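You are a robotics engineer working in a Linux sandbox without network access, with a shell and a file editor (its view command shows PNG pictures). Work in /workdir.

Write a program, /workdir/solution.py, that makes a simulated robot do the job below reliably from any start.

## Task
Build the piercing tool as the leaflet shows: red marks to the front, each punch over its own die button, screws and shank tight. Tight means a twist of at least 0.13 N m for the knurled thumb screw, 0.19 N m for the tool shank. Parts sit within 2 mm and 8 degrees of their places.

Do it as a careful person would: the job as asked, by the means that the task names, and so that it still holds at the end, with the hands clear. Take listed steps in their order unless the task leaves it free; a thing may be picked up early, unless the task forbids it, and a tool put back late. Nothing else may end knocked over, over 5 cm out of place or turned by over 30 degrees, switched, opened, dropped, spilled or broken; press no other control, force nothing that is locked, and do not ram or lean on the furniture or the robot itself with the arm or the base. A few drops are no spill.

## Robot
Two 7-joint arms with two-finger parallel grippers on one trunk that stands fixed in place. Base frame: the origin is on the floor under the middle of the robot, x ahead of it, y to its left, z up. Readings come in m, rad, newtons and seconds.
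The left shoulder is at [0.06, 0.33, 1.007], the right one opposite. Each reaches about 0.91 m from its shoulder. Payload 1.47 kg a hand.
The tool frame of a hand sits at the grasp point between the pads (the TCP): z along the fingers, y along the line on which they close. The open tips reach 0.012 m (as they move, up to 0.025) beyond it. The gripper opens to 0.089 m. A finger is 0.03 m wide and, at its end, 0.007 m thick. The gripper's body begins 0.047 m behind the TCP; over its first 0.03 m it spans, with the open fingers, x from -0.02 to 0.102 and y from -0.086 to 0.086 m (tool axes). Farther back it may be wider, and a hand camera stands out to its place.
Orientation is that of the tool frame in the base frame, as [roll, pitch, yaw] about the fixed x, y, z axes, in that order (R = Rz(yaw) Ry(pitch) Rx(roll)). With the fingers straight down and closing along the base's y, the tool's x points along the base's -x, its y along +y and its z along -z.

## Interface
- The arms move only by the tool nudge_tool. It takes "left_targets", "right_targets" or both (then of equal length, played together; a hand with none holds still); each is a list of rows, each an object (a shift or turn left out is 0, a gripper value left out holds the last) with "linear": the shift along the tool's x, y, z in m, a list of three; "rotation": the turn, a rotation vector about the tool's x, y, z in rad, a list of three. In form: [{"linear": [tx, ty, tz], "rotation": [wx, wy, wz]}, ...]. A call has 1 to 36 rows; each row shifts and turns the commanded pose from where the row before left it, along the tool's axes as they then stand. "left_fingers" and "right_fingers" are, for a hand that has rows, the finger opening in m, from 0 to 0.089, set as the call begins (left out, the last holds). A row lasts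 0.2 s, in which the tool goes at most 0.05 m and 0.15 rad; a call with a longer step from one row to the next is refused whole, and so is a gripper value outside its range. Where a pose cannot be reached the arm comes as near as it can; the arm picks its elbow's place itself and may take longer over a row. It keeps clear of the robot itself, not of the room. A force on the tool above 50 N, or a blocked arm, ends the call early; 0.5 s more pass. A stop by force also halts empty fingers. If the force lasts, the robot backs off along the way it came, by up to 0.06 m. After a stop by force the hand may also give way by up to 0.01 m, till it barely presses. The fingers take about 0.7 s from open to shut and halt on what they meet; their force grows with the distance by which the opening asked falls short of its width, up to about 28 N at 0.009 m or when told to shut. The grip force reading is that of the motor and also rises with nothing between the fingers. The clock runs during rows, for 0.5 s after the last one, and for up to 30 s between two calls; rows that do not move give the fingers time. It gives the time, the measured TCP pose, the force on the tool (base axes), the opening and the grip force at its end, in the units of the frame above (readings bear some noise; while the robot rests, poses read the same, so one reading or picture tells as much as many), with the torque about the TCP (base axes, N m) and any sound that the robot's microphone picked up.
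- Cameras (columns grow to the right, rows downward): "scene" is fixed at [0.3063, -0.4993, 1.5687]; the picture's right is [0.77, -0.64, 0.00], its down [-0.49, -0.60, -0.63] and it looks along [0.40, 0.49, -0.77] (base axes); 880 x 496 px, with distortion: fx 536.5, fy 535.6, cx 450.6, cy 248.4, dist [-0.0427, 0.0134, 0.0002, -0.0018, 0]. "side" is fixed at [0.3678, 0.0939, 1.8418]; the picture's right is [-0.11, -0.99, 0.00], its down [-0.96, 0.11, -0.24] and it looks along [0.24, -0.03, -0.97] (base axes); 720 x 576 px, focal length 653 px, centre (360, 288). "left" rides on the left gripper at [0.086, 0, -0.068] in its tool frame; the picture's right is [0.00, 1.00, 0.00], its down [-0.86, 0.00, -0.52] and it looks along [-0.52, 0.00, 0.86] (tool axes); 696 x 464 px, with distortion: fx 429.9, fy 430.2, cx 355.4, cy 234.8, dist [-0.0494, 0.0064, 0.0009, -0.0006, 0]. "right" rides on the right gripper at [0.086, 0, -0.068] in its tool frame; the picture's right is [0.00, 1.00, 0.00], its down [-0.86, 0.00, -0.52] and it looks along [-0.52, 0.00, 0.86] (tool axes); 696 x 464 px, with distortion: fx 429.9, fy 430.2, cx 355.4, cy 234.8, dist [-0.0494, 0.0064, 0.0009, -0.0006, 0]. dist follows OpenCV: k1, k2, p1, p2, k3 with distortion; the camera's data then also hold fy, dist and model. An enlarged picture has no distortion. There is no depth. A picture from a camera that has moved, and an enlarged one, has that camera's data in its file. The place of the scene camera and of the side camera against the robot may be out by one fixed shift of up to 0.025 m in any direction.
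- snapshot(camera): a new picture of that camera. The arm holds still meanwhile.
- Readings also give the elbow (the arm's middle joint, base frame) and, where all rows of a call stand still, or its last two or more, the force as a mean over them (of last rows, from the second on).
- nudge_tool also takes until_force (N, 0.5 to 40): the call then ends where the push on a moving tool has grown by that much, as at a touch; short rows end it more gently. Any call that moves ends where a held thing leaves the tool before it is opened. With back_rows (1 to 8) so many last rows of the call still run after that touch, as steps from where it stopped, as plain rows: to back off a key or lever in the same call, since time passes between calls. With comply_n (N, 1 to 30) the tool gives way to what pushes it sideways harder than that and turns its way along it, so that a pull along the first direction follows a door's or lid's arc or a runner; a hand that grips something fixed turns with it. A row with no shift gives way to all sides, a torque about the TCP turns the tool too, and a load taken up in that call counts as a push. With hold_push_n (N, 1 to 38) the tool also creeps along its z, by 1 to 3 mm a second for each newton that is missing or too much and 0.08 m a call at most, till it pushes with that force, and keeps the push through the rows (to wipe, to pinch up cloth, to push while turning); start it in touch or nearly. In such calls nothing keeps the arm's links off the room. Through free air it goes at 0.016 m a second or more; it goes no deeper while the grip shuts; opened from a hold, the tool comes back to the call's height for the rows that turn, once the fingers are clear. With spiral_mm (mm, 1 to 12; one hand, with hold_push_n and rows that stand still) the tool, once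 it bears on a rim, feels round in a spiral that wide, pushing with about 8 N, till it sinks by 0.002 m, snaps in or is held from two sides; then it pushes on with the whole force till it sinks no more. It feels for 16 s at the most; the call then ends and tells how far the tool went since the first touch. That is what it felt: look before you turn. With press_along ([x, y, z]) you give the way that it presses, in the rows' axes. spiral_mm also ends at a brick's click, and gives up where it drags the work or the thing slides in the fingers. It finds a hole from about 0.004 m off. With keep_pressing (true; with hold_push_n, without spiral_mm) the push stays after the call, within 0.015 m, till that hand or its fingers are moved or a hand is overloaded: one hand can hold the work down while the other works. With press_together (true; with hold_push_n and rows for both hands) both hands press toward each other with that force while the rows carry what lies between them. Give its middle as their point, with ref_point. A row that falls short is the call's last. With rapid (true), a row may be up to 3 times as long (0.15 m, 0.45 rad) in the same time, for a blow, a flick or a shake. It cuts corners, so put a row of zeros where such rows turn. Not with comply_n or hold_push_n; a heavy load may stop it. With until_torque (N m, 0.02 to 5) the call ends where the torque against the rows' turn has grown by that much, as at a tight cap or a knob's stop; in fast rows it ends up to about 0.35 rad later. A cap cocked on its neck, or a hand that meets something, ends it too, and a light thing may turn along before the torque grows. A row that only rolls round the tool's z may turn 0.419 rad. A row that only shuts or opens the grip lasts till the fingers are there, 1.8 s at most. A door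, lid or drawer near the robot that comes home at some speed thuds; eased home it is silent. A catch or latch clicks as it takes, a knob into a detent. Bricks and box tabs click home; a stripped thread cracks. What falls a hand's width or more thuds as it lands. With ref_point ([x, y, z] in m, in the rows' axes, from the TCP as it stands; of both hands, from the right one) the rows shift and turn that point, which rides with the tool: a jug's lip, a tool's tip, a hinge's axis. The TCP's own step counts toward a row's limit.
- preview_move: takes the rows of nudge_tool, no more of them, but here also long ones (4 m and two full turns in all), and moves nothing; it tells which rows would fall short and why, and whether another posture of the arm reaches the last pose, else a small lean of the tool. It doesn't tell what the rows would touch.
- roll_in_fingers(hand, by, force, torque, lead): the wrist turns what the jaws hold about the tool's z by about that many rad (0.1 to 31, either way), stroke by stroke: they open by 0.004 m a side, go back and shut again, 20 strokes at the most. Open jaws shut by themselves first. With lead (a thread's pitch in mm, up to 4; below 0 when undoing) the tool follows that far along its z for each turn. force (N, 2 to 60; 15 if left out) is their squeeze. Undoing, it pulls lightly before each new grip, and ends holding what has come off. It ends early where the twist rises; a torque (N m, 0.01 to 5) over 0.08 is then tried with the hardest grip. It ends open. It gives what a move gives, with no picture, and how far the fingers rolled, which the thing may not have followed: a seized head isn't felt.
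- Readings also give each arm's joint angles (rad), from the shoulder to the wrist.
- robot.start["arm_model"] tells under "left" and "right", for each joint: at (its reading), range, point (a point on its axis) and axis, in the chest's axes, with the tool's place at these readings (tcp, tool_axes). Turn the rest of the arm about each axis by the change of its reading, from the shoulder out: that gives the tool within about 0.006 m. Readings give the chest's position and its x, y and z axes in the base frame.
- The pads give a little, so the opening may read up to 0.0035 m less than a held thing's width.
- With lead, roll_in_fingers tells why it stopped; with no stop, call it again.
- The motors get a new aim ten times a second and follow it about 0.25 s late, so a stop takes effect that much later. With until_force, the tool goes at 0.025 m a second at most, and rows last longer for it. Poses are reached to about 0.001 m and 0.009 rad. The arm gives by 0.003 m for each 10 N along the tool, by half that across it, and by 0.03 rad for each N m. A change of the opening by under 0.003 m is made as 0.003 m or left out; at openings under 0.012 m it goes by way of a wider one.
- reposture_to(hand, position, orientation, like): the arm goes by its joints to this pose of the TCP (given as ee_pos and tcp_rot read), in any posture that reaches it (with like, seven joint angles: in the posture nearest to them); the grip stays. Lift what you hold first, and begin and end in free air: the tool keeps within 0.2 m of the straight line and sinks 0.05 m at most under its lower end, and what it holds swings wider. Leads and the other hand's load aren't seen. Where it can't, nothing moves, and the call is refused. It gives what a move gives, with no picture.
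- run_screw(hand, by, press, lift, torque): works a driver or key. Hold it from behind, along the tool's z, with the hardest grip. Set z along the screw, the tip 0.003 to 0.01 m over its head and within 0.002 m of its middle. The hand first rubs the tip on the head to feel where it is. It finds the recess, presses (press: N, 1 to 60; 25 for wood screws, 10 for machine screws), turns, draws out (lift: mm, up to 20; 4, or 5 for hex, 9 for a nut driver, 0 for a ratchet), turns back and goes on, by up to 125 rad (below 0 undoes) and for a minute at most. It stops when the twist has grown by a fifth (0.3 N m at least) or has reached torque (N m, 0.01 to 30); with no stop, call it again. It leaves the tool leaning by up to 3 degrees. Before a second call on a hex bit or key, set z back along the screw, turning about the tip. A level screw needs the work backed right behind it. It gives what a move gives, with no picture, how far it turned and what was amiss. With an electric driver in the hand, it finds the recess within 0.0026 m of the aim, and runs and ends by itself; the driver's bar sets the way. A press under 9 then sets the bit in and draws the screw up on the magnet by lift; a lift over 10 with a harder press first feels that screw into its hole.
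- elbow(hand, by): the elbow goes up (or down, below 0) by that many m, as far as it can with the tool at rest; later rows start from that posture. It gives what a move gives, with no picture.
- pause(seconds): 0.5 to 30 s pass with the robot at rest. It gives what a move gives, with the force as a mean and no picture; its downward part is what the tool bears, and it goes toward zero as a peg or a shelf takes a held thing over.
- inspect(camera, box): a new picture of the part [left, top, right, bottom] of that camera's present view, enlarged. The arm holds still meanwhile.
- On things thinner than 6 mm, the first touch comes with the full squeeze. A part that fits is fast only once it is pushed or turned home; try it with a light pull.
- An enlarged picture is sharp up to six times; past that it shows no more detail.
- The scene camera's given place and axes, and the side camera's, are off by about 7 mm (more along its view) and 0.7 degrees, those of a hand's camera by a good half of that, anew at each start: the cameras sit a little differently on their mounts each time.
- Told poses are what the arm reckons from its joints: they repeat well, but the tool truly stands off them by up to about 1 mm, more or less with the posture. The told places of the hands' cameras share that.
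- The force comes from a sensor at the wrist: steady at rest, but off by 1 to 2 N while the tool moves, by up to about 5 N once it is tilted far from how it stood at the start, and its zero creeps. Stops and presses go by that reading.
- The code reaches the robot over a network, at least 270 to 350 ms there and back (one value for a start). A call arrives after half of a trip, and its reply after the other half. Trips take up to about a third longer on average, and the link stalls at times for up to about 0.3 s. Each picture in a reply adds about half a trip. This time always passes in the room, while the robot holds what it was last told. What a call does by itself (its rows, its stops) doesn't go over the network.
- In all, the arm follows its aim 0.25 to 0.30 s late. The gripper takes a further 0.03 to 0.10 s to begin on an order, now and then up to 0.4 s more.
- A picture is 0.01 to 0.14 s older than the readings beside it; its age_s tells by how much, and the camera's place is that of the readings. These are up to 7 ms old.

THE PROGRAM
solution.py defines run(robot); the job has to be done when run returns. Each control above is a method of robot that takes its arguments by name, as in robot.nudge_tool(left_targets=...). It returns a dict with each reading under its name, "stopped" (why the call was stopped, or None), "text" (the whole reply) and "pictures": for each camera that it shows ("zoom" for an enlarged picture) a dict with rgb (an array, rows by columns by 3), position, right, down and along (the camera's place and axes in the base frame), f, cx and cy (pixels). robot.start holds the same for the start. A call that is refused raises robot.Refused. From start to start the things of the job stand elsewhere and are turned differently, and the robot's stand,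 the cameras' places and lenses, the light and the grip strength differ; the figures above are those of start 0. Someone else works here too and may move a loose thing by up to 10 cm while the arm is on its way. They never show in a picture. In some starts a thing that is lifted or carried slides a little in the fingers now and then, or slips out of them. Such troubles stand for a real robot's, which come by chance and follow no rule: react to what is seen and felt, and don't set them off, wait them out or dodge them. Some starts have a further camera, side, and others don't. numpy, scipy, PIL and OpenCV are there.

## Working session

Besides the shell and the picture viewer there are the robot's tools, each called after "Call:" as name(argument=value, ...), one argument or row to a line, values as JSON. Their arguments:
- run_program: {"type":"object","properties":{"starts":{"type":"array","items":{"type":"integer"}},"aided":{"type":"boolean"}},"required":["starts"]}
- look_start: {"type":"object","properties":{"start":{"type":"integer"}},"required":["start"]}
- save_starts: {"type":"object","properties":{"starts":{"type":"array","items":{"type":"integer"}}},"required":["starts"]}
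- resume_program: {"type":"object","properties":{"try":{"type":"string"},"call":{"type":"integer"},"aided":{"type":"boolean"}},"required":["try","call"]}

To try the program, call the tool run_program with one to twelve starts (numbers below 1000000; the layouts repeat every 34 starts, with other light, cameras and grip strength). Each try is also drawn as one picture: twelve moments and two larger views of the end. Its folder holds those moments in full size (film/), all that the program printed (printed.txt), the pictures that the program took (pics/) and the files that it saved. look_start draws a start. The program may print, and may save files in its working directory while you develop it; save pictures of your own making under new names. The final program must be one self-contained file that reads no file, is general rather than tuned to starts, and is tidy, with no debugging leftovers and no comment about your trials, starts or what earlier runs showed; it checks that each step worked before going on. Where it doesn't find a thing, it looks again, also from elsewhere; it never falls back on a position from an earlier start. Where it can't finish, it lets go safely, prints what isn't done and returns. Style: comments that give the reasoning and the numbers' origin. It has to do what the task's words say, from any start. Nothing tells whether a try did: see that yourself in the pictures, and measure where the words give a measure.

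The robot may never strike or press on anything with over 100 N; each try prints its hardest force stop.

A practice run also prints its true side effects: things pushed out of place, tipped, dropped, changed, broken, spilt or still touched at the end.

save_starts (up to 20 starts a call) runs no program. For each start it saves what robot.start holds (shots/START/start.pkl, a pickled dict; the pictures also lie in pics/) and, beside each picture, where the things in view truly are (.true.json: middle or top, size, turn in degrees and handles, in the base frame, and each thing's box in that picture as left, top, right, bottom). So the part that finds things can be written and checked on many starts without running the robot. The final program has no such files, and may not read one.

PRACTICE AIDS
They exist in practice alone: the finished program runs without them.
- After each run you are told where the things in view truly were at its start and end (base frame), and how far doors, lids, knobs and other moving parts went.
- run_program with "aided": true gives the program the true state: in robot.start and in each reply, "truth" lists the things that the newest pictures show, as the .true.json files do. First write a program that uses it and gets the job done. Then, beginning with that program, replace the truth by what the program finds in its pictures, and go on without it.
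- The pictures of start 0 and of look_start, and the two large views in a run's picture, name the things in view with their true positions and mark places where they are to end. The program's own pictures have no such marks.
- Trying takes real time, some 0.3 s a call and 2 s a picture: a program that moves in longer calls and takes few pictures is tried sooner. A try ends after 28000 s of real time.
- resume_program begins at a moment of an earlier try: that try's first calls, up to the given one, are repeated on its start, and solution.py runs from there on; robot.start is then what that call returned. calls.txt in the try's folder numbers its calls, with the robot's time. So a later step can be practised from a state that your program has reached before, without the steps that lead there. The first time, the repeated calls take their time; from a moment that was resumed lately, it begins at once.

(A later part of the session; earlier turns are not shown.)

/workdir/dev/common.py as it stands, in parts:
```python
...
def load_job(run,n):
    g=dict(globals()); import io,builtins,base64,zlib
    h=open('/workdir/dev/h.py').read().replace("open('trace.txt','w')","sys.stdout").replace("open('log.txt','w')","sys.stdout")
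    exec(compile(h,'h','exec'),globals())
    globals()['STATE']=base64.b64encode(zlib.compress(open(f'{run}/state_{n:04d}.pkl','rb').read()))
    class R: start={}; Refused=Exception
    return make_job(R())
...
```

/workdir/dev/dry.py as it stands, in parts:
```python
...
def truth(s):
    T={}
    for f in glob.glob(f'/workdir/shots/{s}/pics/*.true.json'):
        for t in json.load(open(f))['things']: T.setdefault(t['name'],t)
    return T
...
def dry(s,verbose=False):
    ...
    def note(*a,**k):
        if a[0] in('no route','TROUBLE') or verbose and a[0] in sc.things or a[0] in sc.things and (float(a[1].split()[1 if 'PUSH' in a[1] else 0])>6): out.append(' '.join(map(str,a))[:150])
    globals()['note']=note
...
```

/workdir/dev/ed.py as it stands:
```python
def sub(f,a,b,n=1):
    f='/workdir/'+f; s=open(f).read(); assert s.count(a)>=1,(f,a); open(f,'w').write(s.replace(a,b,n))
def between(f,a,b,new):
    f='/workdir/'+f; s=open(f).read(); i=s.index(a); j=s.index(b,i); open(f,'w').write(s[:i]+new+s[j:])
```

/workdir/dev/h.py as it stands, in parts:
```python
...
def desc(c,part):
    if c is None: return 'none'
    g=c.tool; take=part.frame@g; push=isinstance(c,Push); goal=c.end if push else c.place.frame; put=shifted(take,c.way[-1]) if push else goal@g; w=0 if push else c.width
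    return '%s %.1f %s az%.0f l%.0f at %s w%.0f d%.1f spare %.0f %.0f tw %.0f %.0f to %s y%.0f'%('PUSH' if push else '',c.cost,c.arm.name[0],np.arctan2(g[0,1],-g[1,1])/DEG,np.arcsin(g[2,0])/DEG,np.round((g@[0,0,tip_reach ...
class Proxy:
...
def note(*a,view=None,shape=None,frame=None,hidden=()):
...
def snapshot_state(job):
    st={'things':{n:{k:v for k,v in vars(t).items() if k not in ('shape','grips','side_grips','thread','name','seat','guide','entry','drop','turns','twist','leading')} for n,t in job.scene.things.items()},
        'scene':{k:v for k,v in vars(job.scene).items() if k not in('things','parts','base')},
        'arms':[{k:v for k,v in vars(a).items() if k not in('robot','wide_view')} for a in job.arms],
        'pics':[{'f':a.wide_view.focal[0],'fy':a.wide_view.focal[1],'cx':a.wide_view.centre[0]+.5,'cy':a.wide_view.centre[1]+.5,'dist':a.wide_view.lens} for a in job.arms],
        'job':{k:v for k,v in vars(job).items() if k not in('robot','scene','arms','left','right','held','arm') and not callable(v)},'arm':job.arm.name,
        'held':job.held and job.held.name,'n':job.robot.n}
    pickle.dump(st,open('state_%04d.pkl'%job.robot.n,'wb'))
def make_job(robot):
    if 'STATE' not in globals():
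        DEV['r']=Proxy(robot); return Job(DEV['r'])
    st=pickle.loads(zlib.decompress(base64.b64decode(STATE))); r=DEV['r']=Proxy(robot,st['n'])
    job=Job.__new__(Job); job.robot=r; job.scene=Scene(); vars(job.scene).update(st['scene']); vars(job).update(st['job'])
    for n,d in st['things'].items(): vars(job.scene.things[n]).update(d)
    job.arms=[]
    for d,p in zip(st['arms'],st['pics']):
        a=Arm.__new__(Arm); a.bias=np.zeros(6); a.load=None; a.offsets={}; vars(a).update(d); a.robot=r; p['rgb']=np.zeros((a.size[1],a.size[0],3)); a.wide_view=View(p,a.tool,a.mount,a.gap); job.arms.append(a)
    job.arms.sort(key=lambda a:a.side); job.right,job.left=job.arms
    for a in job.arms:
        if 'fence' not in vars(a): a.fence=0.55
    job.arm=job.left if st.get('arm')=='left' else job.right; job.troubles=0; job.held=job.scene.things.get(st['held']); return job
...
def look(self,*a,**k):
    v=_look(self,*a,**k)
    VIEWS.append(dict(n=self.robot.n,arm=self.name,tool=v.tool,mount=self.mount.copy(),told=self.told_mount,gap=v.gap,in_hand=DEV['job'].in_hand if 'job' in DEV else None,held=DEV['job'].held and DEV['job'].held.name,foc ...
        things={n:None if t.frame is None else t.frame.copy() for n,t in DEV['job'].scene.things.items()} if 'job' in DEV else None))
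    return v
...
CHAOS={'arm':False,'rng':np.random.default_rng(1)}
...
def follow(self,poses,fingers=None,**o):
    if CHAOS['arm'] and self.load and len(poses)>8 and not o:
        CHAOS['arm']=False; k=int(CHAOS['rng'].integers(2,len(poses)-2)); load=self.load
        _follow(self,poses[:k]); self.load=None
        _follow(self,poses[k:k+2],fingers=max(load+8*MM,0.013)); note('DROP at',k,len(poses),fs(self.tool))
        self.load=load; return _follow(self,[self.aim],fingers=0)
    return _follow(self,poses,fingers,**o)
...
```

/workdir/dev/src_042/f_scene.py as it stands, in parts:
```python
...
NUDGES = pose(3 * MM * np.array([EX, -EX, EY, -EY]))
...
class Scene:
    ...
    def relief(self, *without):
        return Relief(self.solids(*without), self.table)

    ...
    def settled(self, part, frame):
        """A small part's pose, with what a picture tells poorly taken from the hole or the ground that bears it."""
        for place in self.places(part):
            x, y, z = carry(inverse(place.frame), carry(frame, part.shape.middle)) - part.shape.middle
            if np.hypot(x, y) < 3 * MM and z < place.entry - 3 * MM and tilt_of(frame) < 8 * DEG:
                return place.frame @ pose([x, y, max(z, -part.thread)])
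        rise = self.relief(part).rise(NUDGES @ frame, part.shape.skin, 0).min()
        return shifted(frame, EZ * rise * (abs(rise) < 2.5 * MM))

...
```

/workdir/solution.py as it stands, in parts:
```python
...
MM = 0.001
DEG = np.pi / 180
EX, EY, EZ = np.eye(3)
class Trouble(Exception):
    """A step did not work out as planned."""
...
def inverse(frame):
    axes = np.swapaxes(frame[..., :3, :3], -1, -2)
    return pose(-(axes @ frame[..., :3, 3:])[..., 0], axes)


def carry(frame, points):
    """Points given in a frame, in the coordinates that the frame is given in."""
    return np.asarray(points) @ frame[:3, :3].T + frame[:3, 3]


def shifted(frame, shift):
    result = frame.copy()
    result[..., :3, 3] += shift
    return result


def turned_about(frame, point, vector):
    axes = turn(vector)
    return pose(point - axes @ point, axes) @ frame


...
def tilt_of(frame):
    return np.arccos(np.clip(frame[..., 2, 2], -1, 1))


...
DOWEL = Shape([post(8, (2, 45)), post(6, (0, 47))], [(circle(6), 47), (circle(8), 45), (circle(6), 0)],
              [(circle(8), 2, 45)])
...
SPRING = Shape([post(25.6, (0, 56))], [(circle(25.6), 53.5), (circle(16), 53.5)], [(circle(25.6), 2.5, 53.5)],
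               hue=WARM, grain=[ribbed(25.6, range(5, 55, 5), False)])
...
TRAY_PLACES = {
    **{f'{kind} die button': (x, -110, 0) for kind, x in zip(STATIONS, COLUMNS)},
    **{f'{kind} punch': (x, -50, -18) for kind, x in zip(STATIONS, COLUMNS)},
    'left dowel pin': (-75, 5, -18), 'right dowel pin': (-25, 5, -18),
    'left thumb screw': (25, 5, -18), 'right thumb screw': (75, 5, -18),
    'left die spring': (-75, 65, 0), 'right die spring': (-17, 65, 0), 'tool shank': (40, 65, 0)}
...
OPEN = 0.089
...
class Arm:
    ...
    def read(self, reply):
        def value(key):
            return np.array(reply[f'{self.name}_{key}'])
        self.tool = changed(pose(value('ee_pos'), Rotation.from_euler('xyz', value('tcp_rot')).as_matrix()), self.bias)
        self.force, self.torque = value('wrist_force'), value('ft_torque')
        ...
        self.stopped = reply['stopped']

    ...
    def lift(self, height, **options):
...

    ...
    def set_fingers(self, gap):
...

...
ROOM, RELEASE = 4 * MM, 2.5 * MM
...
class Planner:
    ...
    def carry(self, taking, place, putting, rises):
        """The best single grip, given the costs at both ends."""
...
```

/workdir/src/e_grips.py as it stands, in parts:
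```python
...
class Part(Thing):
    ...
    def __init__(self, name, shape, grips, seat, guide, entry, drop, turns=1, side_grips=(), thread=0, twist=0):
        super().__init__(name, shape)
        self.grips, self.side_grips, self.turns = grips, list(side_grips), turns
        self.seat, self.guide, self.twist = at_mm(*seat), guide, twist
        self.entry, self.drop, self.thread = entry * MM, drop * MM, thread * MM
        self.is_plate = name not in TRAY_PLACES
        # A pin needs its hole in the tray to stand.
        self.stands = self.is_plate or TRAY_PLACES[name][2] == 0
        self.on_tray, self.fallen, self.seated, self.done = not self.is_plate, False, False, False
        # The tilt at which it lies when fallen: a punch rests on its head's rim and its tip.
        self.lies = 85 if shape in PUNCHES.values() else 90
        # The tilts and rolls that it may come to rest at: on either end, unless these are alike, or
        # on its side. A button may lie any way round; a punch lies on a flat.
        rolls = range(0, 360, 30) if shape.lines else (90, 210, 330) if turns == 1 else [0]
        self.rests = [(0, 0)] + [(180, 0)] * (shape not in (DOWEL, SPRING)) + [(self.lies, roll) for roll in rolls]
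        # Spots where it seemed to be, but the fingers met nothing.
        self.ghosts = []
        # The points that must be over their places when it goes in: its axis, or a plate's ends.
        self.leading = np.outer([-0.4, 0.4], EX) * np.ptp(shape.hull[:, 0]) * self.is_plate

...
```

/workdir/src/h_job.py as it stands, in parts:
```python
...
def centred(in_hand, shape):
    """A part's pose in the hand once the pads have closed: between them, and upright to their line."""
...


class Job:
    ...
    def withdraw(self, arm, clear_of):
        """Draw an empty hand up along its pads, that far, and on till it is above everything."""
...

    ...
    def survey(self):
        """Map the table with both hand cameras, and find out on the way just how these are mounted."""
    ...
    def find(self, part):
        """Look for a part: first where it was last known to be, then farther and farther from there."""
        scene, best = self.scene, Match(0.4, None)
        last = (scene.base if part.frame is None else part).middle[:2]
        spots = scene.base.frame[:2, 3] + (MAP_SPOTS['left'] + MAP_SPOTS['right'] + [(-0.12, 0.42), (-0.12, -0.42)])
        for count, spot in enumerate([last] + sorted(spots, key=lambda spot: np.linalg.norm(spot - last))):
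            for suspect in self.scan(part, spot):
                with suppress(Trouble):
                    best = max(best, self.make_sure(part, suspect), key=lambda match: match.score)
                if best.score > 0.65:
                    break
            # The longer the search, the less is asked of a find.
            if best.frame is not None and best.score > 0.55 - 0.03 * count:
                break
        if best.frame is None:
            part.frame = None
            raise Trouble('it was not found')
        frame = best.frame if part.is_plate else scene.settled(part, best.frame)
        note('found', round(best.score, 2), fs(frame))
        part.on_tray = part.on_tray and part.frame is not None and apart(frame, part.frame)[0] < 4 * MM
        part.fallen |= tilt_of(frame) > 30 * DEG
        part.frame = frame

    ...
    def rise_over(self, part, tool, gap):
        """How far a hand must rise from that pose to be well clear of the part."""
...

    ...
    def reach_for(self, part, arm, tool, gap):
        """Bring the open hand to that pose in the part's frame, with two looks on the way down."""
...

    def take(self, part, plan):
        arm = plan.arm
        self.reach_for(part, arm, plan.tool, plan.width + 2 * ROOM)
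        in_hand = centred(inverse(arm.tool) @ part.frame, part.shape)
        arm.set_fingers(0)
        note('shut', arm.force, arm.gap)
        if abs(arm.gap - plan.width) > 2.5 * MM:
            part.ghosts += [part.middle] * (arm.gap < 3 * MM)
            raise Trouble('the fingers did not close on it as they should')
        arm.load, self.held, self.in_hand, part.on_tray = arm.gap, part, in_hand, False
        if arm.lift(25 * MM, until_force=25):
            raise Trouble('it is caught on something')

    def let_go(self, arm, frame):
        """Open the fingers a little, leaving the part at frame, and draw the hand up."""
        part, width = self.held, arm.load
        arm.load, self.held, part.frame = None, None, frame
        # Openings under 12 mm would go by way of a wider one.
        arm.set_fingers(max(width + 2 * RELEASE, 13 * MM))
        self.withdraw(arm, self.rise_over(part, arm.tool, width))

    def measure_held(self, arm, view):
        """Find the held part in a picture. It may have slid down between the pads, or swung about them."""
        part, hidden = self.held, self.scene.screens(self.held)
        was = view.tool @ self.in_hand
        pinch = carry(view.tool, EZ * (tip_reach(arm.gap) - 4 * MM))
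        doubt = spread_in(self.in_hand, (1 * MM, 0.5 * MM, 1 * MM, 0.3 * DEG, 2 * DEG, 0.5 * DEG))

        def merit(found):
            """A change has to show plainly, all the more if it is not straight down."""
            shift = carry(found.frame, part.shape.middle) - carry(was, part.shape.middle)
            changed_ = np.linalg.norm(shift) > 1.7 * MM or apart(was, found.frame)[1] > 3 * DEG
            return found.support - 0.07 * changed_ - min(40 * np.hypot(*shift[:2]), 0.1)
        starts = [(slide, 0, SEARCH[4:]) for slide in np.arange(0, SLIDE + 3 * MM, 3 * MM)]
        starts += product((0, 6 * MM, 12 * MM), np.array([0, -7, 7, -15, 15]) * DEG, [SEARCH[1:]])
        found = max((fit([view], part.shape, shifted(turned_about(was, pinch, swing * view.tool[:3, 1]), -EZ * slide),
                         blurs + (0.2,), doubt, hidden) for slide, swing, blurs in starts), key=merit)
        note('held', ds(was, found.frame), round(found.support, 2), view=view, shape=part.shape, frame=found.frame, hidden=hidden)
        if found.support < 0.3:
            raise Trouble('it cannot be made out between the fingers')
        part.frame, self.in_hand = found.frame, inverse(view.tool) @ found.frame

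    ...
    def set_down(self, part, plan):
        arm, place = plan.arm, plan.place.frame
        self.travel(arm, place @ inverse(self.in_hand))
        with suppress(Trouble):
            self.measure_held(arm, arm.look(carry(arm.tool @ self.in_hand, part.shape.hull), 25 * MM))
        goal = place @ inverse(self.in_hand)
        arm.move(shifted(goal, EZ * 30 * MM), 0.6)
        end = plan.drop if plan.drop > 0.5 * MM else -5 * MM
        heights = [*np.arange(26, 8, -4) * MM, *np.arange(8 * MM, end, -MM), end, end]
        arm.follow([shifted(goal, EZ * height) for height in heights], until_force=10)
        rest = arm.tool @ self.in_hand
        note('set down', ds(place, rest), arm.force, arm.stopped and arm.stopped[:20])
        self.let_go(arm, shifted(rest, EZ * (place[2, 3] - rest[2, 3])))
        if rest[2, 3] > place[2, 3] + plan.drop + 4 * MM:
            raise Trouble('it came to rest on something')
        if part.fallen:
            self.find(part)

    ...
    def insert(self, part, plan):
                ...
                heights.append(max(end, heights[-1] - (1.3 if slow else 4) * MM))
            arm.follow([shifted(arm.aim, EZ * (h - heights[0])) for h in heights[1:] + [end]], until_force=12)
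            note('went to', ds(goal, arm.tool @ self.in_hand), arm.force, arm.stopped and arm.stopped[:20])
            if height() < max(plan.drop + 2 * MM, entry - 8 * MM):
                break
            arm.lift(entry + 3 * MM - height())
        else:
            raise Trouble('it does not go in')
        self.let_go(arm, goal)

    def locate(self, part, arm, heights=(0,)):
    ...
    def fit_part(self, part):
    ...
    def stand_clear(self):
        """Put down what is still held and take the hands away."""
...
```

```bash
cd /workdir; python3 - <<'E'
exec(open('/workdir/dev/ed.py').read())
f='src/h_job.py'
between(f,'''    def take(self, part, plan):''','''    def measure_held''','''    def take(self, part, plan):
        arm, askew = plan.arm, isinstance(plan, Fetch)
        # What lies is taken with the tips right down on the ground, which the plan clears by about 1 mm.
        sink = part.frame[2, :3] * 1.2 * MM * (tilt_of(part.frame) > 30 * DEG)
        self.reach_for(part, arm, shifted(plan.tool, -sink), plan.width + 2 * ROOM)
        in_hand = inverse(arm.tool) @ part.frame
        arm.set_fingers(0)
        note('shut', arm.force, arm.gap)
        if not (3 * MM < arm.gap < plan.width + 6 * MM if askew else abs(arm.gap - plan.width) < 2.5 * MM):
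            part.ghosts += [part.middle] * (arm.gap < 3 * MM)
            raise Trouble('the fingers did not close on it as they should')
        arm.load, self.held, part.on_tray = arm.gap, part, False
        self.in_hand = in_hand if askew else centred(in_hand, part.shape)
        if arm.lift(25 * MM, until_force=25):
            raise Trouble('it is caught on something')

    def let_go(self, arm, frame, gap):
        """Open the fingers to that gap, leaving the part at frame, and draw the hand up."""
        part = self.held
        arm.load, self.held, part.frame = None, None, frame
        # Openings under 12 mm would go by way of a wider one.
        arm.set_fingers(max(gap, 13 * MM))
        self.withdraw(arm, self.rise_over(part, arm.tool, gap))

''')
sub(f,'''        with suppress(Trouble):
            self.measure_held(arm, arm.look(carry(arm.tool @ self.in_hand, part.shape.hull), 25 * MM))
        goal = place''','''        if not isinstance(plan, Fetch):
            with suppress(Trouble):
                self.measure_held(arm, arm.look(carry(arm.tool @ self.in_hand, part.shape.hull), 25 * MM))
        goal = place''')
sub(f,"self.let_go(arm, shifted(rest, EZ * (place[2, 3] - rest[2, 3])))","self.let_go(arm, shifted(rest, EZ * (place[2, 3] - rest[2, 3])), plan.width + 2 * ROOM)")
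sub(f,"        self.let_go(arm, goal)\n","        self.let_go(arm, goal, arm.load + 2 * RELEASE)\n")
f='src/f_scene.py'
sub(f,'''        rise = self.relief(part).rise(NUDGES @ frame, part.shape.skin, 0).min()
''','''        # Of two ends that are alike, the one toward the robot serves as the top.
        if part.reversible and frame[0, 2] > 0 and tilt_of(frame) > 30 * DEG:
            frame = turned_about(frame, carry(frame, part.shape.middle), np.pi * frame[:3, 1])
        rise = self.relief(part).rise(NUDGES @ frame, part.shape.skin, 0).min()
''')
f='src/e_grips.py'
sub(f,"        self.rests = [(0, 0)] + [(180, 0)] * (shape not in (DOWEL, SPRING)) + [(self.lies, roll) for roll in rolls]",
"        self.reversible = shape in (DOWEL, SPRING)\n        self.rests = [(0, 0)] + [(180, 0)] * (not self.reversible) + [(self.lies, roll) for roll in rolls]")
f='dev/h.py'
sub(f,"if CHAOS['arm'] and self.load and len(poses)>8 and not o:","if CHAOS['arm'] and self.load and len(poses)>4 and not o and CHAOS['rng'].random()<(0.8 if len(poses)>11 else 1):")
sub(f,"k=int(CHAOS['rng'].integers(2,len(poses)-2))","k=int(CHAOS['rng'].integers(1,len(poses)-2))")
open('/workdir/dev/h.py','a').write('''_find=globals().get("_find",Job.find)
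def find(self,part):
    try: _find(self,part)
    finally:
        key=part.name.replace('left ','').replace('right ','')
        note('  truth',[(np.round(np.array(t['centre'])*1e3,1).tolist(),t['yaw'],t['tilt']) for n,t in self.robot.truth.items() if key in n],'mid',None if part.frame is None else np.round(part.middle*1e3,1),None if part.frame is None else part.frame[:3,2])
Job.find=find
''')
sub(f,"    return '%s %.1f %s az","    return ('FETCH ' if isinstance(c,Fetch) else '')+'%s %.1f %s az")
sub(f,"np.arcsin(g[2,0])/DEG","np.arcsin(np.clip(g[2,0],-1,1))/DEG")
sub(f,"'guide','entry','drop','turns','twist','leading')","'guide','entry','drop','turns','twist','leading','stands','rests','reversible','lies')")
E
cat > dev/e16.py <<'E'
@guarded
def run(job):
    sc=job.scene
    if sc.base.frame is None: job.survey()
    for p in sc.parts: p.stands=p.is_plate or TRAY_PLACES[p.name][2]==0
    CHAOS['rng']=np.random.default_rng(int(sc.things['tray'].frame[0,3]*1e5)+SEED); fails=0
    job.tighten=lambda part:None
    plan0=job.plan
    def plan(part,regrip=False):
        try: return plan0(part,regrip)
        except Trouble:
            job.troubles+=4; raise
    job.plan=plan
    for part in sc.parts:
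        if part.done: continue
        snapshot_state(job); CHAOS['arm']=DROP(part) and part.on_tray or DROP(part) and part.is_plate
        ok=job.fit_part(part); CHAOS['arm']=False; note('RESULT',part.name,ok,job.troubles)
        if not ok:
            fails+=1; part.done=True
            if job.held: job.held=None; job.arm.load=None; job.arm.set_fingers(OPEN)
            if fails>=MAXFAIL or part.is_plate or 'spring' in part.name: break
        if part.name==LAST: break
    snapshot_state(job); job.stand_clear()
E
cat > dev/p.py <<'E'
SEED=0; MAXFAIL=2; LAST='right thumb screw'; DROP=lambda p: not p.is_plate
E
sed -i 's/job.scene.things\[n\]).update(d)/job.scene.things[n]).update({k:v for k,v in d.items() if k not in ("rests","stands")})/' dev/h.py
sed -i "s/float(a\[1\].split()\[1 if 'PUSH' in a\[1\] else 0\])/float(a[1].split()[1 if 'PUSH' in a[1] or 'FETCH' in a[1] else 0])/" dev/dry.py
cat dev/dryall.sh; time dev/dryall.sh 2>&1 | grep -E "done|FAILED|Error|error" | cut -c1-130; dev/build.sh dev/h.py dev/p.py dev/e16.py; python3 -m pyflakes solution.py 2>/dev/null | head
```

```text
#!/bin/bash
# usage: dryall.sh [options]; dry runs on all seen layouts, two at a time
cd /workdir; export OMP_NUM_THREADS=1 OPENBLAS_NUM_THREADS=1
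python3 dev/dry.py 0 2 4 6 8 10 12 14 16 "$@" > /tmp/dryA.txt 2>&1 &
python3 dev/dry.py 1 3 5 7 9 11 13 15 "$@" > /tmp/dryB.txt 2>&1; wait
cat /tmp/dryA.txt /tmp/dryB.txt | grep -v "^[a-z ]*: " | uniq
0 done t 1019 {'x': 2, 'reposture': 3, 'nudge': 386, 'elbow': 11} ymax [-0.13 -0.15] [] cpu 20
2 done t 993 {'x': 2, 'reposture': 3, 'nudge': 375, 'elbow': 10} ymax [-0.12 -0.13] [] cpu 19
4 done t 980 {'x': 2, 'reposture': 4, 'nudge': 350, 'elbow': 11} ymax [-0.16 -0.27] [] cpu 11
6 done t 978 {'x': 2, 'reposture': 2, 'nudge': 366, 'elbow': 12} ymax [-0.11 -0.17] [] cpu 15
8 done t 1093 {'x': 2, 'reposture': 5, 'nudge': 387, 'elbow': 15} ymax [-0.24 -0.2 ] [] cpu 20
10 done t 1050 {'x': 2, 'reposture': 3, 'nudge': 375, 'elbow': 18} ymax [-0.19 -0.14] [] cpu 18
12 done t 963 {'x': 2, 'reposture': 3, 'nudge': 364, 'elbow': 6} ymax [-0.12 -0.14] [] cpu 18
14 done t 974 {'x': 2, 'reposture': 2, 'nudge': 364, 'elbow': 16} ymax [-0.12 -0.14] [] cpu 15
16 done t 970 {'x': 2, 'reposture': 3, 'nudge': 364, 'elbow': 8} ymax [-0.14 -0.16] [] cpu 14
1 done t 962 {'x': 2, 'reposture': 2, 'nudge': 364, 'elbow': 10} ymax [-0.17 -0.16] [] cpu 16
3 done t 952 {'x': 2, 'reposture': 2, 'nudge': 362, 'elbow': 10} ymax [-0.12 -0.12] [] cpu 14
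5 done t 958 {'x': 2, 'reposture': 3, 'nudge': 364, 'elbow': 6} ymax [-0.11 -0.14] [] cpu 15
7 done t 969 {'x': 2, 'reposture': 2, 'nudge': 366, 'elbow': 9} ymax [-0.11 -0.17] [] cpu 14
9 done t 1037 {'x': 2, 'reposture': 3, 'nudge': 396, 'elbow': 15} ymax [-0.11 -0.16] [] cpu 20
11 done t 1004 {'x': 2, 'reposture': 2, 'nudge': 375, 'elbow': 17} ymax [-0.13 -0.13] [] cpu 18
13 done t 1018 {'x': 2, 'reposture': 3, 'nudge': 361, 'elbow': 15} ymax [-0.22 -0.2 ] [] cpu 13
15 done t 991 {'x': 2, 'reposture': 3, 'nudge': 374, 'elbow': 16} ymax [-0.14 -0.16] [] cpu 16
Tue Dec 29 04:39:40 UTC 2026
real	2m30.002s
user	4m33.442s
sys	0m1.911s
```

Call:
run_program(
  starts=[5],
  aided=true,
)

```text
start 5: the program ran to its end; ended at 2409 s after 962 calls; force stops 0; side effects: none; picture: runs/043_start5/film.png
truly, at the start (base frame, m): packing plate middle [0.597, 0.36, 0.761], turned -89.0 degrees; die plate middle [0.683, 0.362, 0.764], turned -89.0 degrees; stripper plate middle [0.783, 0.309, 0.761], turned -62.0 degrees; punch holder middle [0.899, 0.406, 0.769], turned -98.0 degrees; backing plate middle [0.588, 0.135, 0.762], turned -107.0 degrees; round die button middle [0.625, -0.141, 0.77], turned -117.0 degrees; round punch middle [0.678, -0.167, 0.772], turned -117.0 degrees; square die button middle [0.603, -0.186, 0.77], turned -117.0 degrees; square punch middle [0.656, -0.212, 0.772], turned -117.0 degrees; oblong die button middle [0.581, -0.231, 0.77], turned -117.0 degrees; oblong punch middle [0.633, -0.257, 0.772], turned -117.0 degrees; triangular die button middle [0.558, -0.275, 0.77], turned -117.0 degrees; triangular punch middle [0.611, -0.302, 0.772], turned -117.0 degrees; dowel pin middle [0.727, -0.192, 0.769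], turned -117.0 degrees; die spring middle [0.781, -0.219, 0.792], turned -117.0 degrees; dowel pin middle [0.705, -0.237, 0.769], turned -117.0 degrees
truly, at the end (base frame, m): packing plate middle [0.711, 0.029, 0.765], turned -90.0 degrees; die plate middle [0.711, 0.03, 0.774], turned -90.0 degrees; stripper plate middle [0.711, 0.03, 0.791], turned -90.0 degrees; punch holder middle [0.899, 0.406, 0.769], turned -98.0 degrees; backing plate middle [0.588, 0.135, 0.762], turned -107.0 degrees; round die button middle [0.713, 0.072, 0.774], turned -87.0 degrees; round punch middle [0.678, -0.167, 0.772], turned -117.0 degrees; square die button middle [0.713, 0.049, 0.774], turned -91.0 degrees; square punch middle [0.656, -0.212, 0.772], turned -117.0 degrees; oblong die button middle [0.713, 0.009, 0.774], turned -92.0 degrees; oblong punch middle [0.633, -0.257, 0.772], turned -117.0 degrees; triangular die button middle [0.711, -0.013, 0.784], turned 78.0 degrees; triangular punch middle [0.611, -0.302, 0.772], turned -117.0 degrees; dowel pin middle [0.692, 0.061, 0.774], turned -101.0 degrees; die spring middle [0.781, -0.219, 0.792], turned -117.0 degrees; dowel pin middle [0.73, -0.019, 0.774], turned 11.0 degrees
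left dowel pin: it slipped out of the fingers
right dowel pin: it slipped out of the fingers
round die button: it slipped out of the fingers
round die button: the fingers did not close on it as they should
square die button: it slipped out of the fingers
oblong die button: it slipped out of the fingers
triangular die button: it slipped out of the fingers
triangular die button: the fingers did not close on it as they should
triangular die button: the fingers did not close on it as they should
triangular die button: the fingers did not close on it as they should
triangular die button: it is not seen in its seat
triangular die button: it is not seen in its seat
triangular die button: it is not seen in its seat
triangular die button: it is not seen in its seat
left thumb screw: it slipped out of the fingers
left thumb screw: no hand can get at it
left thumb screw: no hand can get at it
```

```bash
cd /workdir; d=$(ls -d runs/* | tail -1); echo $d; grep -vE "^[0-9]+ (suspect|sure|wide|guide|seen|down) " $d/log.txt | cut -c1-170 | head -150
```

```text
runs/043_start5
38 left dowel pin  0.2 r az120 l20 at [ 0  0 30] w8 d0.0 spare 130 70 tw 10 2 to [692  61 749] y0
46 shut [-0.1  0.4 -0.1] 0.0081
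49 DROP at 4 16 [ 717.2 -180.9  905. ] yaw 4.70 tilt 159.78
50 TROUBLE left dowel pin it slipped out of the fingers
62 found 0.69 [ 727.3 -190.5  745.1] yaw -116.28 tilt 0.00
62   truth [([705.0, -237.0, 769.0], -117.0, 0)] mid [ 727.3 -190.5  768.6] [ 0. -0.  1.]
62 left dowel pin  0.2 r az120 l20 at [ 0  0 30] w8 d0.0 spare 131 70 tw 10 2 to [692  61 749] y0
69 shut [-0.1  0.3  0.2] 0.0081
72 held [ 0.34 -0.15 -0.07] [-0.07 -0.09  0.  ] 0.6
76 held [-0.02  0.22 -0.04] [0.17 0.07 0.  ] 0.62
76 miss [-0.11  0.46 15.44] [0.08 0.33 0.21]
79 went to [-0.11  1.09  1.05] [ 0.1   0.03 -0.05] [-2.  -0.9  4.1] None
82 placed [ 0.02 -0.03  0.01] [-0.    0.02 -0.  ] 0.84 [np.float64(0.8), np.float64(0.77), np.float64(0.51)]
82 RESULT left dowel pin True 1
82 right dowel pin  1.9 l az90 l50 at [ 0  3 36] w8 d0.0 spare 31 134 tw -31 28 to [730 -19 749] y-40
90 shut [ 0.3  0.2 -0.9] 0.0081
93 DROP at 8 16 [ 706.  -104.4  916.9] yaw -34.37 tilt 130.05
94 TROUBLE right dowel pin it slipped out of the fingers
128 found 0.55 [ 729.1 -220.8  767.1] yaw 17.84 tilt 90.00
128   truth [([722.0, -200.0, 768.0], -162.0, 90)] mid [ 721.7 -198.5  767.1] [-0.31  0.95 -0.  ]
128 right dowel pin  7.9 r az0 l50 at [-7  0 24] w8 d1.3 spare 50 45 tw -82 88 to [730 -19 749] y50
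135 shut [ 0.3  0.1 -0.1] 0.0081
138 held [-0.11 -0.2  -0.07] [-0.2  -0.27  0.06] 0.67
143 held [-0.14  0.13 -0.22] [0.03 0.22 0.01] 0.71
143 miss [-0.38  0.33 14.67] [ 0.04  0.13 -0.06]
145 went to [-0.15 -0.39  1.55] [-0.04 -0.   -0.18] [ 0.8 -1.  -0.3] None
148 placed [ 0.24 -0.13  0.36] [-0.02  0.05  0.  ] 0.74 [np.float64(0.72), np.float64(0.7), np.float64(0.57)]
148 RESULT right dowel pin True 1
148 packing plate  6.5 l az0 l15 at [21  0  5] w56 d0.0 spare 191 27 tw 96 69 to [711  30 761] y0
157 shut [-0.7  0.2  0.1] 0.0559
160 held [ 0.13 -0.   -0.08] [-0.06  0.07 -0.12] 0.73
164 held [0.12 0.05 0.15] [-0.06 -0.22  0.08] 0.75
164 miss [ 0.27 -0.12 37.44] [ 0.04 -0.44  0.04]
165 went to [0.53 0.21 0.14] [ 0.05 -0.39  0.14] [1.1 2.1 1.1] None
168 placed [ 0.65  0.1  -0.68] [ 0.   -0.01  0.15] 0.85 [np.float64(0.81), np.float64(0.8), np.float64(0.21), np.float64(0.18), np.float64(0.15)]
168 RESULT packing plate True 0
168 die plate  5.8 l az0 l10 at [-6  0  7] w56 d2.4 spare 98 28 tw 96 69 to [711  30 767] y0
175 shut [-1.9  0.4  0.7] 0.0559
178 held [ 0.19 -0.02 -0.07] [-0.   -0.41 -0.22] 0.74
183 held [-0.1   0.03 -0.15] [0.02 0.16 0.04] 0.77
183 miss [-0.04 -0.66 31.89] [ 0.01  0.11 -0.02]
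188 went to [0.17 0.15 2.75] [-0.04 -0.26  0.01] [-0.2 -0.3 -5.4] None
191 placed [0.15 0.09 0.15] [ 0.05 -0.06 -0.15] 0.88 [np.float64(0.81), np.float64(0.8), np.float64(0.3), np.float64(0.25), np.float64(0.21)]
191 RESULT die plate True 0
191 round die button  4.1 r az130 l40 at [-5  6 16] w17 d8.3 spare 271 102 tw 9 -14 to [711  73 767] y-0
200 shut [-0.1  0.4  0.4] 0.0181
203 held [-0.08 -0.23 -0.14] [ 0.1   0.14 -0.02] 0.71
205 DROP at 1 6 [704.9  68.2 847.4] yaw 39.83 tilt 140.06
206 TROUBLE round die button it slipped out of the fingers
219 found 0.62 [711.4  50.  780.2] yaw -92.46 tilt 0.85
219   truth [([754.0, 98.0, 768.0], -137.0, 0)] mid [711.7  49.8 786.7] [-0.   -0.01  1.  ]
219 round die button  10.8 r az100 l45 at [-1  8 18] w17 d7.3 spare 118 105 tw 40 39 to [711  73 767] y-0
227 shut [0.1 0.4 0.5] 0.0
227 TROUBLE round die button the fingers did not close on it as they should
242 found 0.71 [753.6  98.1 761.1] yaw -140.27 tilt 1.05
242   truth [([754.0, 98.0, 768.0], -137.0, 0)] mid [753.9  97.9 767.6] [ 0.02 -0.01  1.  ]
242 round die button  14.0 l az50 l50 at [ 5  5 19] w17 d0.0 spare 24 270 tw 91 17 to [561 -10 739] y0
249 shut [ 0.1 -0.3 -0.1] 0.0181
253 held [ 0.01  0.01 -0.37] [-0.04  0.02  0.01] 0.74
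255 set down [ 0.46 -0.08 -0.48] [ 0.39 -0.32 -0.09] [-1.   0.5  5.4] None
257 round die button  4.1 r az130 l40 at [-5  6 16] w17 d8.3 spare 267 102 tw -14 -14 to [711  73 767] y-0
266 shut [0.2 0.3 1. ] 0.0181
269 held [-0.18 -0.22 -0.27] [ 0.08  0.15 -0.01] 0.73
274 held [-0.13  0.13 -0.08] [-0.08 -0.08  0.  ] 0.72
274 miss [-0.14  0.1  15.7 ] [-0.13  0.05  0.02]
275 went to [-0.39  0.08  9.06] [-0.14  0.05  0.03] [0.3 0.7 0. ] None
279 placed [-0.11  0.37 -0.11] [-0.01 -0.    4.52] 0.95 [np.float64(0.79)]
281 pressed 4.524342291878986 [-0.27  0.9   0.07] [ 0.65  0.17 -6.83] [-0.6  0.2  4.1]
284 placed [-0.09  0.09  0.27] [-0.   -0.   -2.52] 0.93 [np.float64(0.81)]
284 RESULT round die button True 2
284 square die button  2.9 r az100 l25 at [-2 10 14] w17 d8.9 spare 246 63 tw 40 25 to [711  50 767] y-0
291 shut [0.1 0.4 0.4] 0.0178
295 DROP at 1 16 [ 600.1 -183.5  877.3] yaw -15.93 tilt 155.03
296 TROUBLE square die button it slipped out of the fingers
312 found 0.76 [ 602.7 -182.   763.2] yaw -120.62 tilt 0.75
312   truth [([604.0, -184.0, 770.0], -122.0, 0)] mid [ 603.1 -182.1  769.7] [0.01 0.01 1.  ]
312 square die button  2.9 l az100 l25 at [-2 10 14] w17 d8.9 spare 68 97 tw -28 -41 to [711  50 767] y-0
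322 shut [-0.2 -0.4 -0.6] 0.0178
325 held [-0.09 -0.37 -0.15] [-0.28 -0.01 -0.02] 0.73
330 held [0.02 0.16 0.07] [0.2  0.03 0.  ] 0.65
330 miss [-0.02  0.32 16.79] [-0.08  0.   -0.05]
331 went to [0.04 0.36 8.13] [-0.1   0.03 -0.03] [ 0.  -0.4 -0.9] None
335 placed [-0.14  0.22 -0.76] [-0.01 -0.01 -1.16] 0.93 [np.float64(0.79)]
337 pressed -1.1625777018419237 [0.74 0.72 0.84] [0.44 0.01 1.79] [-1.   0.4  4.5]
340 placed [-0.28  0.07 -0.64] [ 0.   -0.01 -0.96] 0.93 [np.float64(0.74)]
340 RESULT square die button True 1
340 oblong die button  1.8 l az70 l30 at [ 3  8 13] w17 d8.3 spare 77 115 tw -1 -8 to [711  10 767] y-0
347 shut [ 0.1 -0.5 -0.1] 0.0181
350 DROP at 10 15 [691.6 -19.9 927.7] yaw -23.49 tilt 149.82
351 TROUBLE oblong die button it slipped out of the fingers
363 found 0.8 [576.8  -9.9 747.7] yaw 165.16 tilt 90.11
363   truth [([575.0, -16.0, 748.0], -15.0, 90)] mid [575.1 -16.2 747.4] [-0.26 -0.97 -0.  ]
363 oblong die button  13.4 r az-90 l-35 at [ 0 -5  4] w17 d6.2 spare 234 100 tw -84 -73 to [561 -10 739] y-60
371 shut [ 0.9 -0.2  3.9] 0.0181
374 held [ 0.35 -2.01 -1.43] [-14.98  -0.06  -0.03] 0.65
376 set down [-1.25 -0.08  8.92] [-1.2   0.01  0.1 ] [ 0.5 -0.9  7.8] None
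388 found 0.83 [570.8 -16.6 747.3] yaw 11.86 tilt 90.89
388   truth [([572.0, -24.0, 748.0], 11.0, 90)] mid [572.2 -23.  747.5] [ 0.21 -0.98 -0.02]
388 oblong die button  22.1 r az90 l-90 at [ 0 -5 -2] w17 d0.0 spare 128 118 tw -70 -10 to [576  -5 747] y42
395 shut [0.3 0.6 0.6] 0.0181
399 held [-0.1  -0.35  0.4 ] [-0.1  -0.01 -0.01] 0.55
401 set down [ 0.62 -0.89 -0.67] [-0.03  0.26  0.03] [-2.1 -0.8  6.7] None
412 found 0.81 [576.9  -5.1 747.2] yaw -47.89 tilt 90.35
412   truth [([572.0, -11.0, 748.0], -48.0, 90)] mid [572.   -9.5 747.4] [-0.74 -0.67 -0.01]
412 oblong die button  14.1 r az90 l-35 at [0 7 4] w17 d6.2 spare 274 61 tw -38 23 to [ 561 -360  739] y-30
419 shut [0.1 0.6 0.3] 0.0181
422 held [ 0.12 -0.08 -0.09] [-0.05 -0.01  0.02] 0.63
424 set down [-0.27 -0.29  5.54] [-0.08  0.27 -0.12] [ 0.5  0.5 -0.2] None
435 found 0.74 [ 560.7 -358.2  739.2] yaw -122.34 tilt 0.55
435   truth [([561.0, -360.0, 746.0], -124.0, 0)] mid [ 561.1 -358.4  745.7] [ 0.01 -0.    1.  ]
435 oblong die button  2.1 r az70 l30 at [ 3  8 13] w17 d8.3 spare 290 66 tw 66 59 to [711  10 767] y-0
442 shut [0.2 0.5 0.7] 0.0181
446 held [-0.04  0.15 -0.44] [-0.1   0.05 -0.01] 0.68
451 held [-0.06  0.   -0.04] [-0.01  0.03 -0.02] 0.67
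451 miss [ 0.09 -0.21 16.35] [-0.03 -0.11  0.2 ]
452 went to [0.24 0.04 9.02] [-0.08 -0.07  0.22] [0.3 0.7 0.1] None
457 placed [-0.08  0.04  0.24] [-0.   -0.   -1.02] 0.89 [np.float64(0.72)]
459 pressed -1.0180661435076188 [-0.46  1.07  0.76] [0.46 0.09 1.29] [-1.7  0.   6.4]
462 placed [ 0.29 -0.01 -0.42] [-0.    0.01 -1.08] 0.88 [np.float64(0.71)]
462 RESULT oblong die button True 1
462 triangular die button  4.1 l az50 l40 at [ 5  6 16] w17 d8.3 spare 81 130 tw 26 21 to [711 -13 767] y-0
470 shut [-0.1 -0.6 -0.1] 0.0181
474 held [ 0.03  0.24 -0.12] [-0.28  0.25  0.  ] 0.83
476 DROP at 2 7 [706.5  -8.1 842.3] yaw -40.36 tilt 139.53
477 TROUBLE triangular die button it slipped out of the fingers
513 found 0.56 [711.1 -12.6 780.2] yaw 71.92 tilt 1.05
513   truth [([712.0, -13.0, 784.0], 77.0, 38)] mid [710.9 -12.6 786.7] [ 0.02 -0.01  1.  ]
513 triangular die button  14.4 l az-130 l45 at [-5 -6 17] w17 d0.0 spare 123 148 tw 50 86 to [561 -60 739] y120
521 shut [-2.9  0.7  7.4] 0.0
521 TROUBLE triangular die button the fingers did not close on it as they should
571 found 0.47 [712.1 -13.5 780.1] yaw 95.01 tilt 0.72
571   truth [([712.0, -14.0, 784.0], 80.0, 36)] mid [711.8 -13.5 786.6] [0.01 0.01 1.  ]
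571 triangular die button  18.6 l az-130 l50 at [-5 -5 17] w17 d0.0 spare 152 149 tw 17 90 to [561 -60 739] y120
578 shut [-3.7  2.9  5.9] 0.0
578 TROUBLE triangular die button the fingers did not close on it as they should
651 found 0.45 [711.7  71.6 780.2] yaw -90.02 tilt 1.01
651   truth [([712.0, -14.0, 784.0], 77.0, 38)] mid [712.   71.5 786.7] [ 0.01 -0.02  1.  ]
651 triangular die button  11.7 r az130 l50 at [-5  5 17] w17 d0.0 spare 124 279 tw -19 -22 to [561 -10 739] y0
658 shut [0.  1.  0.2] 0.0
658 TROUBLE triangular die button the fingers did not close on it as they should
721 found 0.43 [711.  -14.  767.3] yaw -90.07 tilt 0.00
721   truth [([712.0, -14.0, 784.0], 77.0, 38)] mid [711.3 -14.  773.8] [0. 0. 1.]
723 placed [0.08 0.04 0.18] [-0.    0.   14.48] 0.35 [np.float64(0.28)]
723 TROUBLE triangular die button it is not seen in its seat
779 found 0.44 [711.3 -14.  767.4] yaw -90.07 tilt 0.00
779   truth [([712.0, -14.0, 784.0], 77.0, 38)] mid [711.6 -14.  773.9] [0. 0. 1.]
781 placed [ 0.08 -0.05  0.29] [ 0.    0.   14.49] 0.35 [np.float64(0.26)]
781 TROUBLE triangular die button it is not seen in its seat
837 found 0.45 [711.  -14.  767.4] yaw -90.07 tilt 0.00
837   truth [([712.0, -14.0, 784.0], 77.0, 38)] mid [711.3 -14.  773.9] [0. 0. 1.]
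```

```bash
cd /workdir; d=runs/043_start5; awk '$1>=477&&$1<=513' $d/log.txt | cut -c1-120 | uniq; awk '$1>=838' $d/log.txt | grep -vE "^[0-9]+ (suspect|sure|wide|guide|seen|down) " | cut -c1-170; ls $d | grep -E "n0(49|50|51|21|9[0-6]).*sure" | tr '\n' ' '
```

```text
477 TROUBLE triangular die button it slipped out of the fingers
482 wide [ 0.71 -0.01]
483 suspect 0.71 [ 650.9 -227.8  775.8] yaw 24.73 tilt 179.34
484 suspect 0.65 [721.7 -14.4 788.6] yaw -29.37 tilt 91.86
485 suspect 0.63 [716.7 -14.2 792.7] yaw -103.65 tilt 179.57
486 suspect 0.48 [711.5  68.9 792.8] yaw 94.70 tilt 179.18
487 suspect 0.56 [712.4 -14.5 806.9] yaw 2.20 tilt 0.01
488 suspect 0.42 [740.3  43.4 769. ] yaw 5.44 tilt 87.60
495 sure 0.01 [ 650.5 -227.6  775.6] yaw 26.43 tilt 179.20
501 sure 0.54 [711.  -12.3 780. ] yaw -177.72 tilt 0.93
503 wide [ 0.71 -0.02]
504 suspect 0.59 [711.2 -20.7 788.3] yaw 57.83 tilt 89.84
505 suspect 0.16 [725.2 104.3 761. ] yaw 168.20 tilt 0.10
506 suspect 0.38 [710.7  70.5 792.9] yaw 94.50 tilt 178.99
507 suspect 0.25 [723.9 104.2 760.9] yaw -82.87 tilt 0.17
513 sure 0.56 [711.1 -12.6 779.8] yaw 71.92 tilt 1.05
513 found 0.56 [711.1 -12.6 780.2] yaw 71.92 tilt 1.05
513   truth [([712.0, -13.0, 784.0], 77.0, 38)] mid [710.9 -12.6 786.7] [ 0.02 -0.01  1.  ]
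513 triangular die button  14.4 l az-130 l45 at [-5 -6 17] w17 d0.0 spare 123 148 tw 50 86 to [561 -60 739] y120
839 placed [0.1  0.02 0.24] [-0.    0.   14.51] 0.35 [np.float64(0.27)]
839 TROUBLE triangular die button it is not seen in its seat
893 found 0.43 [711.2 -13.6 767.1] yaw -90.07 tilt 0.00
893   truth [([712.0, -14.0, 784.0], 77.0, 38)] mid [711.5 -13.6 773.6] [0. 0. 1.]
895 placed [ 0.11 -0.09  0.15] [ 0.    0.   14.49] 0.35 [np.float64(0.28)]
895 TROUBLE triangular die button it is not seen in its seat
895 RESULT triangular die button False 8
895 stripper plate  1.9 l az0 l20 at [-2  0  6] w56 d0.9 spare 46 42 tw 63 72 to [711  30 780] y0
904 shut [-0.6 -1.9  0.7] 0.0559
907 held [ 0.01  0.15 -0.48] [ 0.02  0.27 -0.27] 0.72
915 held [ 0.11 -0.11  0.19] [-0.04 -0.43 -0.15] 0.78
915 miss [-0.19 -0.57 19.34] [ 0.08 -0.48  0.03]
919 went to [-0.39  0.71  4.29] [-0.05 -0.59  0.08] [1.3 1.2 1.2] None
922 placed [-0.51 -0.15  0.4 ] [-0.01 -0.11  0.13] 0.6 [np.float64(0.5), np.float64(0.57), np.float64(0.51), np.float64(0.41)]
922 RESULT stripper plate True 0
922 left thumb screw  0.3 r az120 l25 at [-1  2 43] w20 d0.0 spare 205 54 tw 1 0 to [730  61 761] y-0
930 shut [-0.3  0.8  0.9] 0.02
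933 DROP at 15 19 [723.3  56.7 916.3] yaw 29.70 tilt 154.70
934 TROUBLE left thumb screw it slipped out of the fingers
947 found 0.69 [889.7  43.3 748.4] yaw -131.07 tilt 90.15
947   truth [] mid [887.   69.2 748.3] [-0.1   0.99 -0.  ]
947 TROUBLE left thumb screw no hand can get at it
961 found 0.7 [889.5  43.6 748.1] yaw 100.98 tilt 89.79
961   truth [] mid [886.8  69.4 748.2] [-0.1   0.99  0.  ]
961 TROUBLE left thumb screw no hand can get at it
961 RESULT left thumb screw False 11
962 END
n0219_sure.jpg n0495_sure.jpg n0501_sure.jpg n0513_sure.jpg n0947_sure.jpg n0961_sure.jpg 
```

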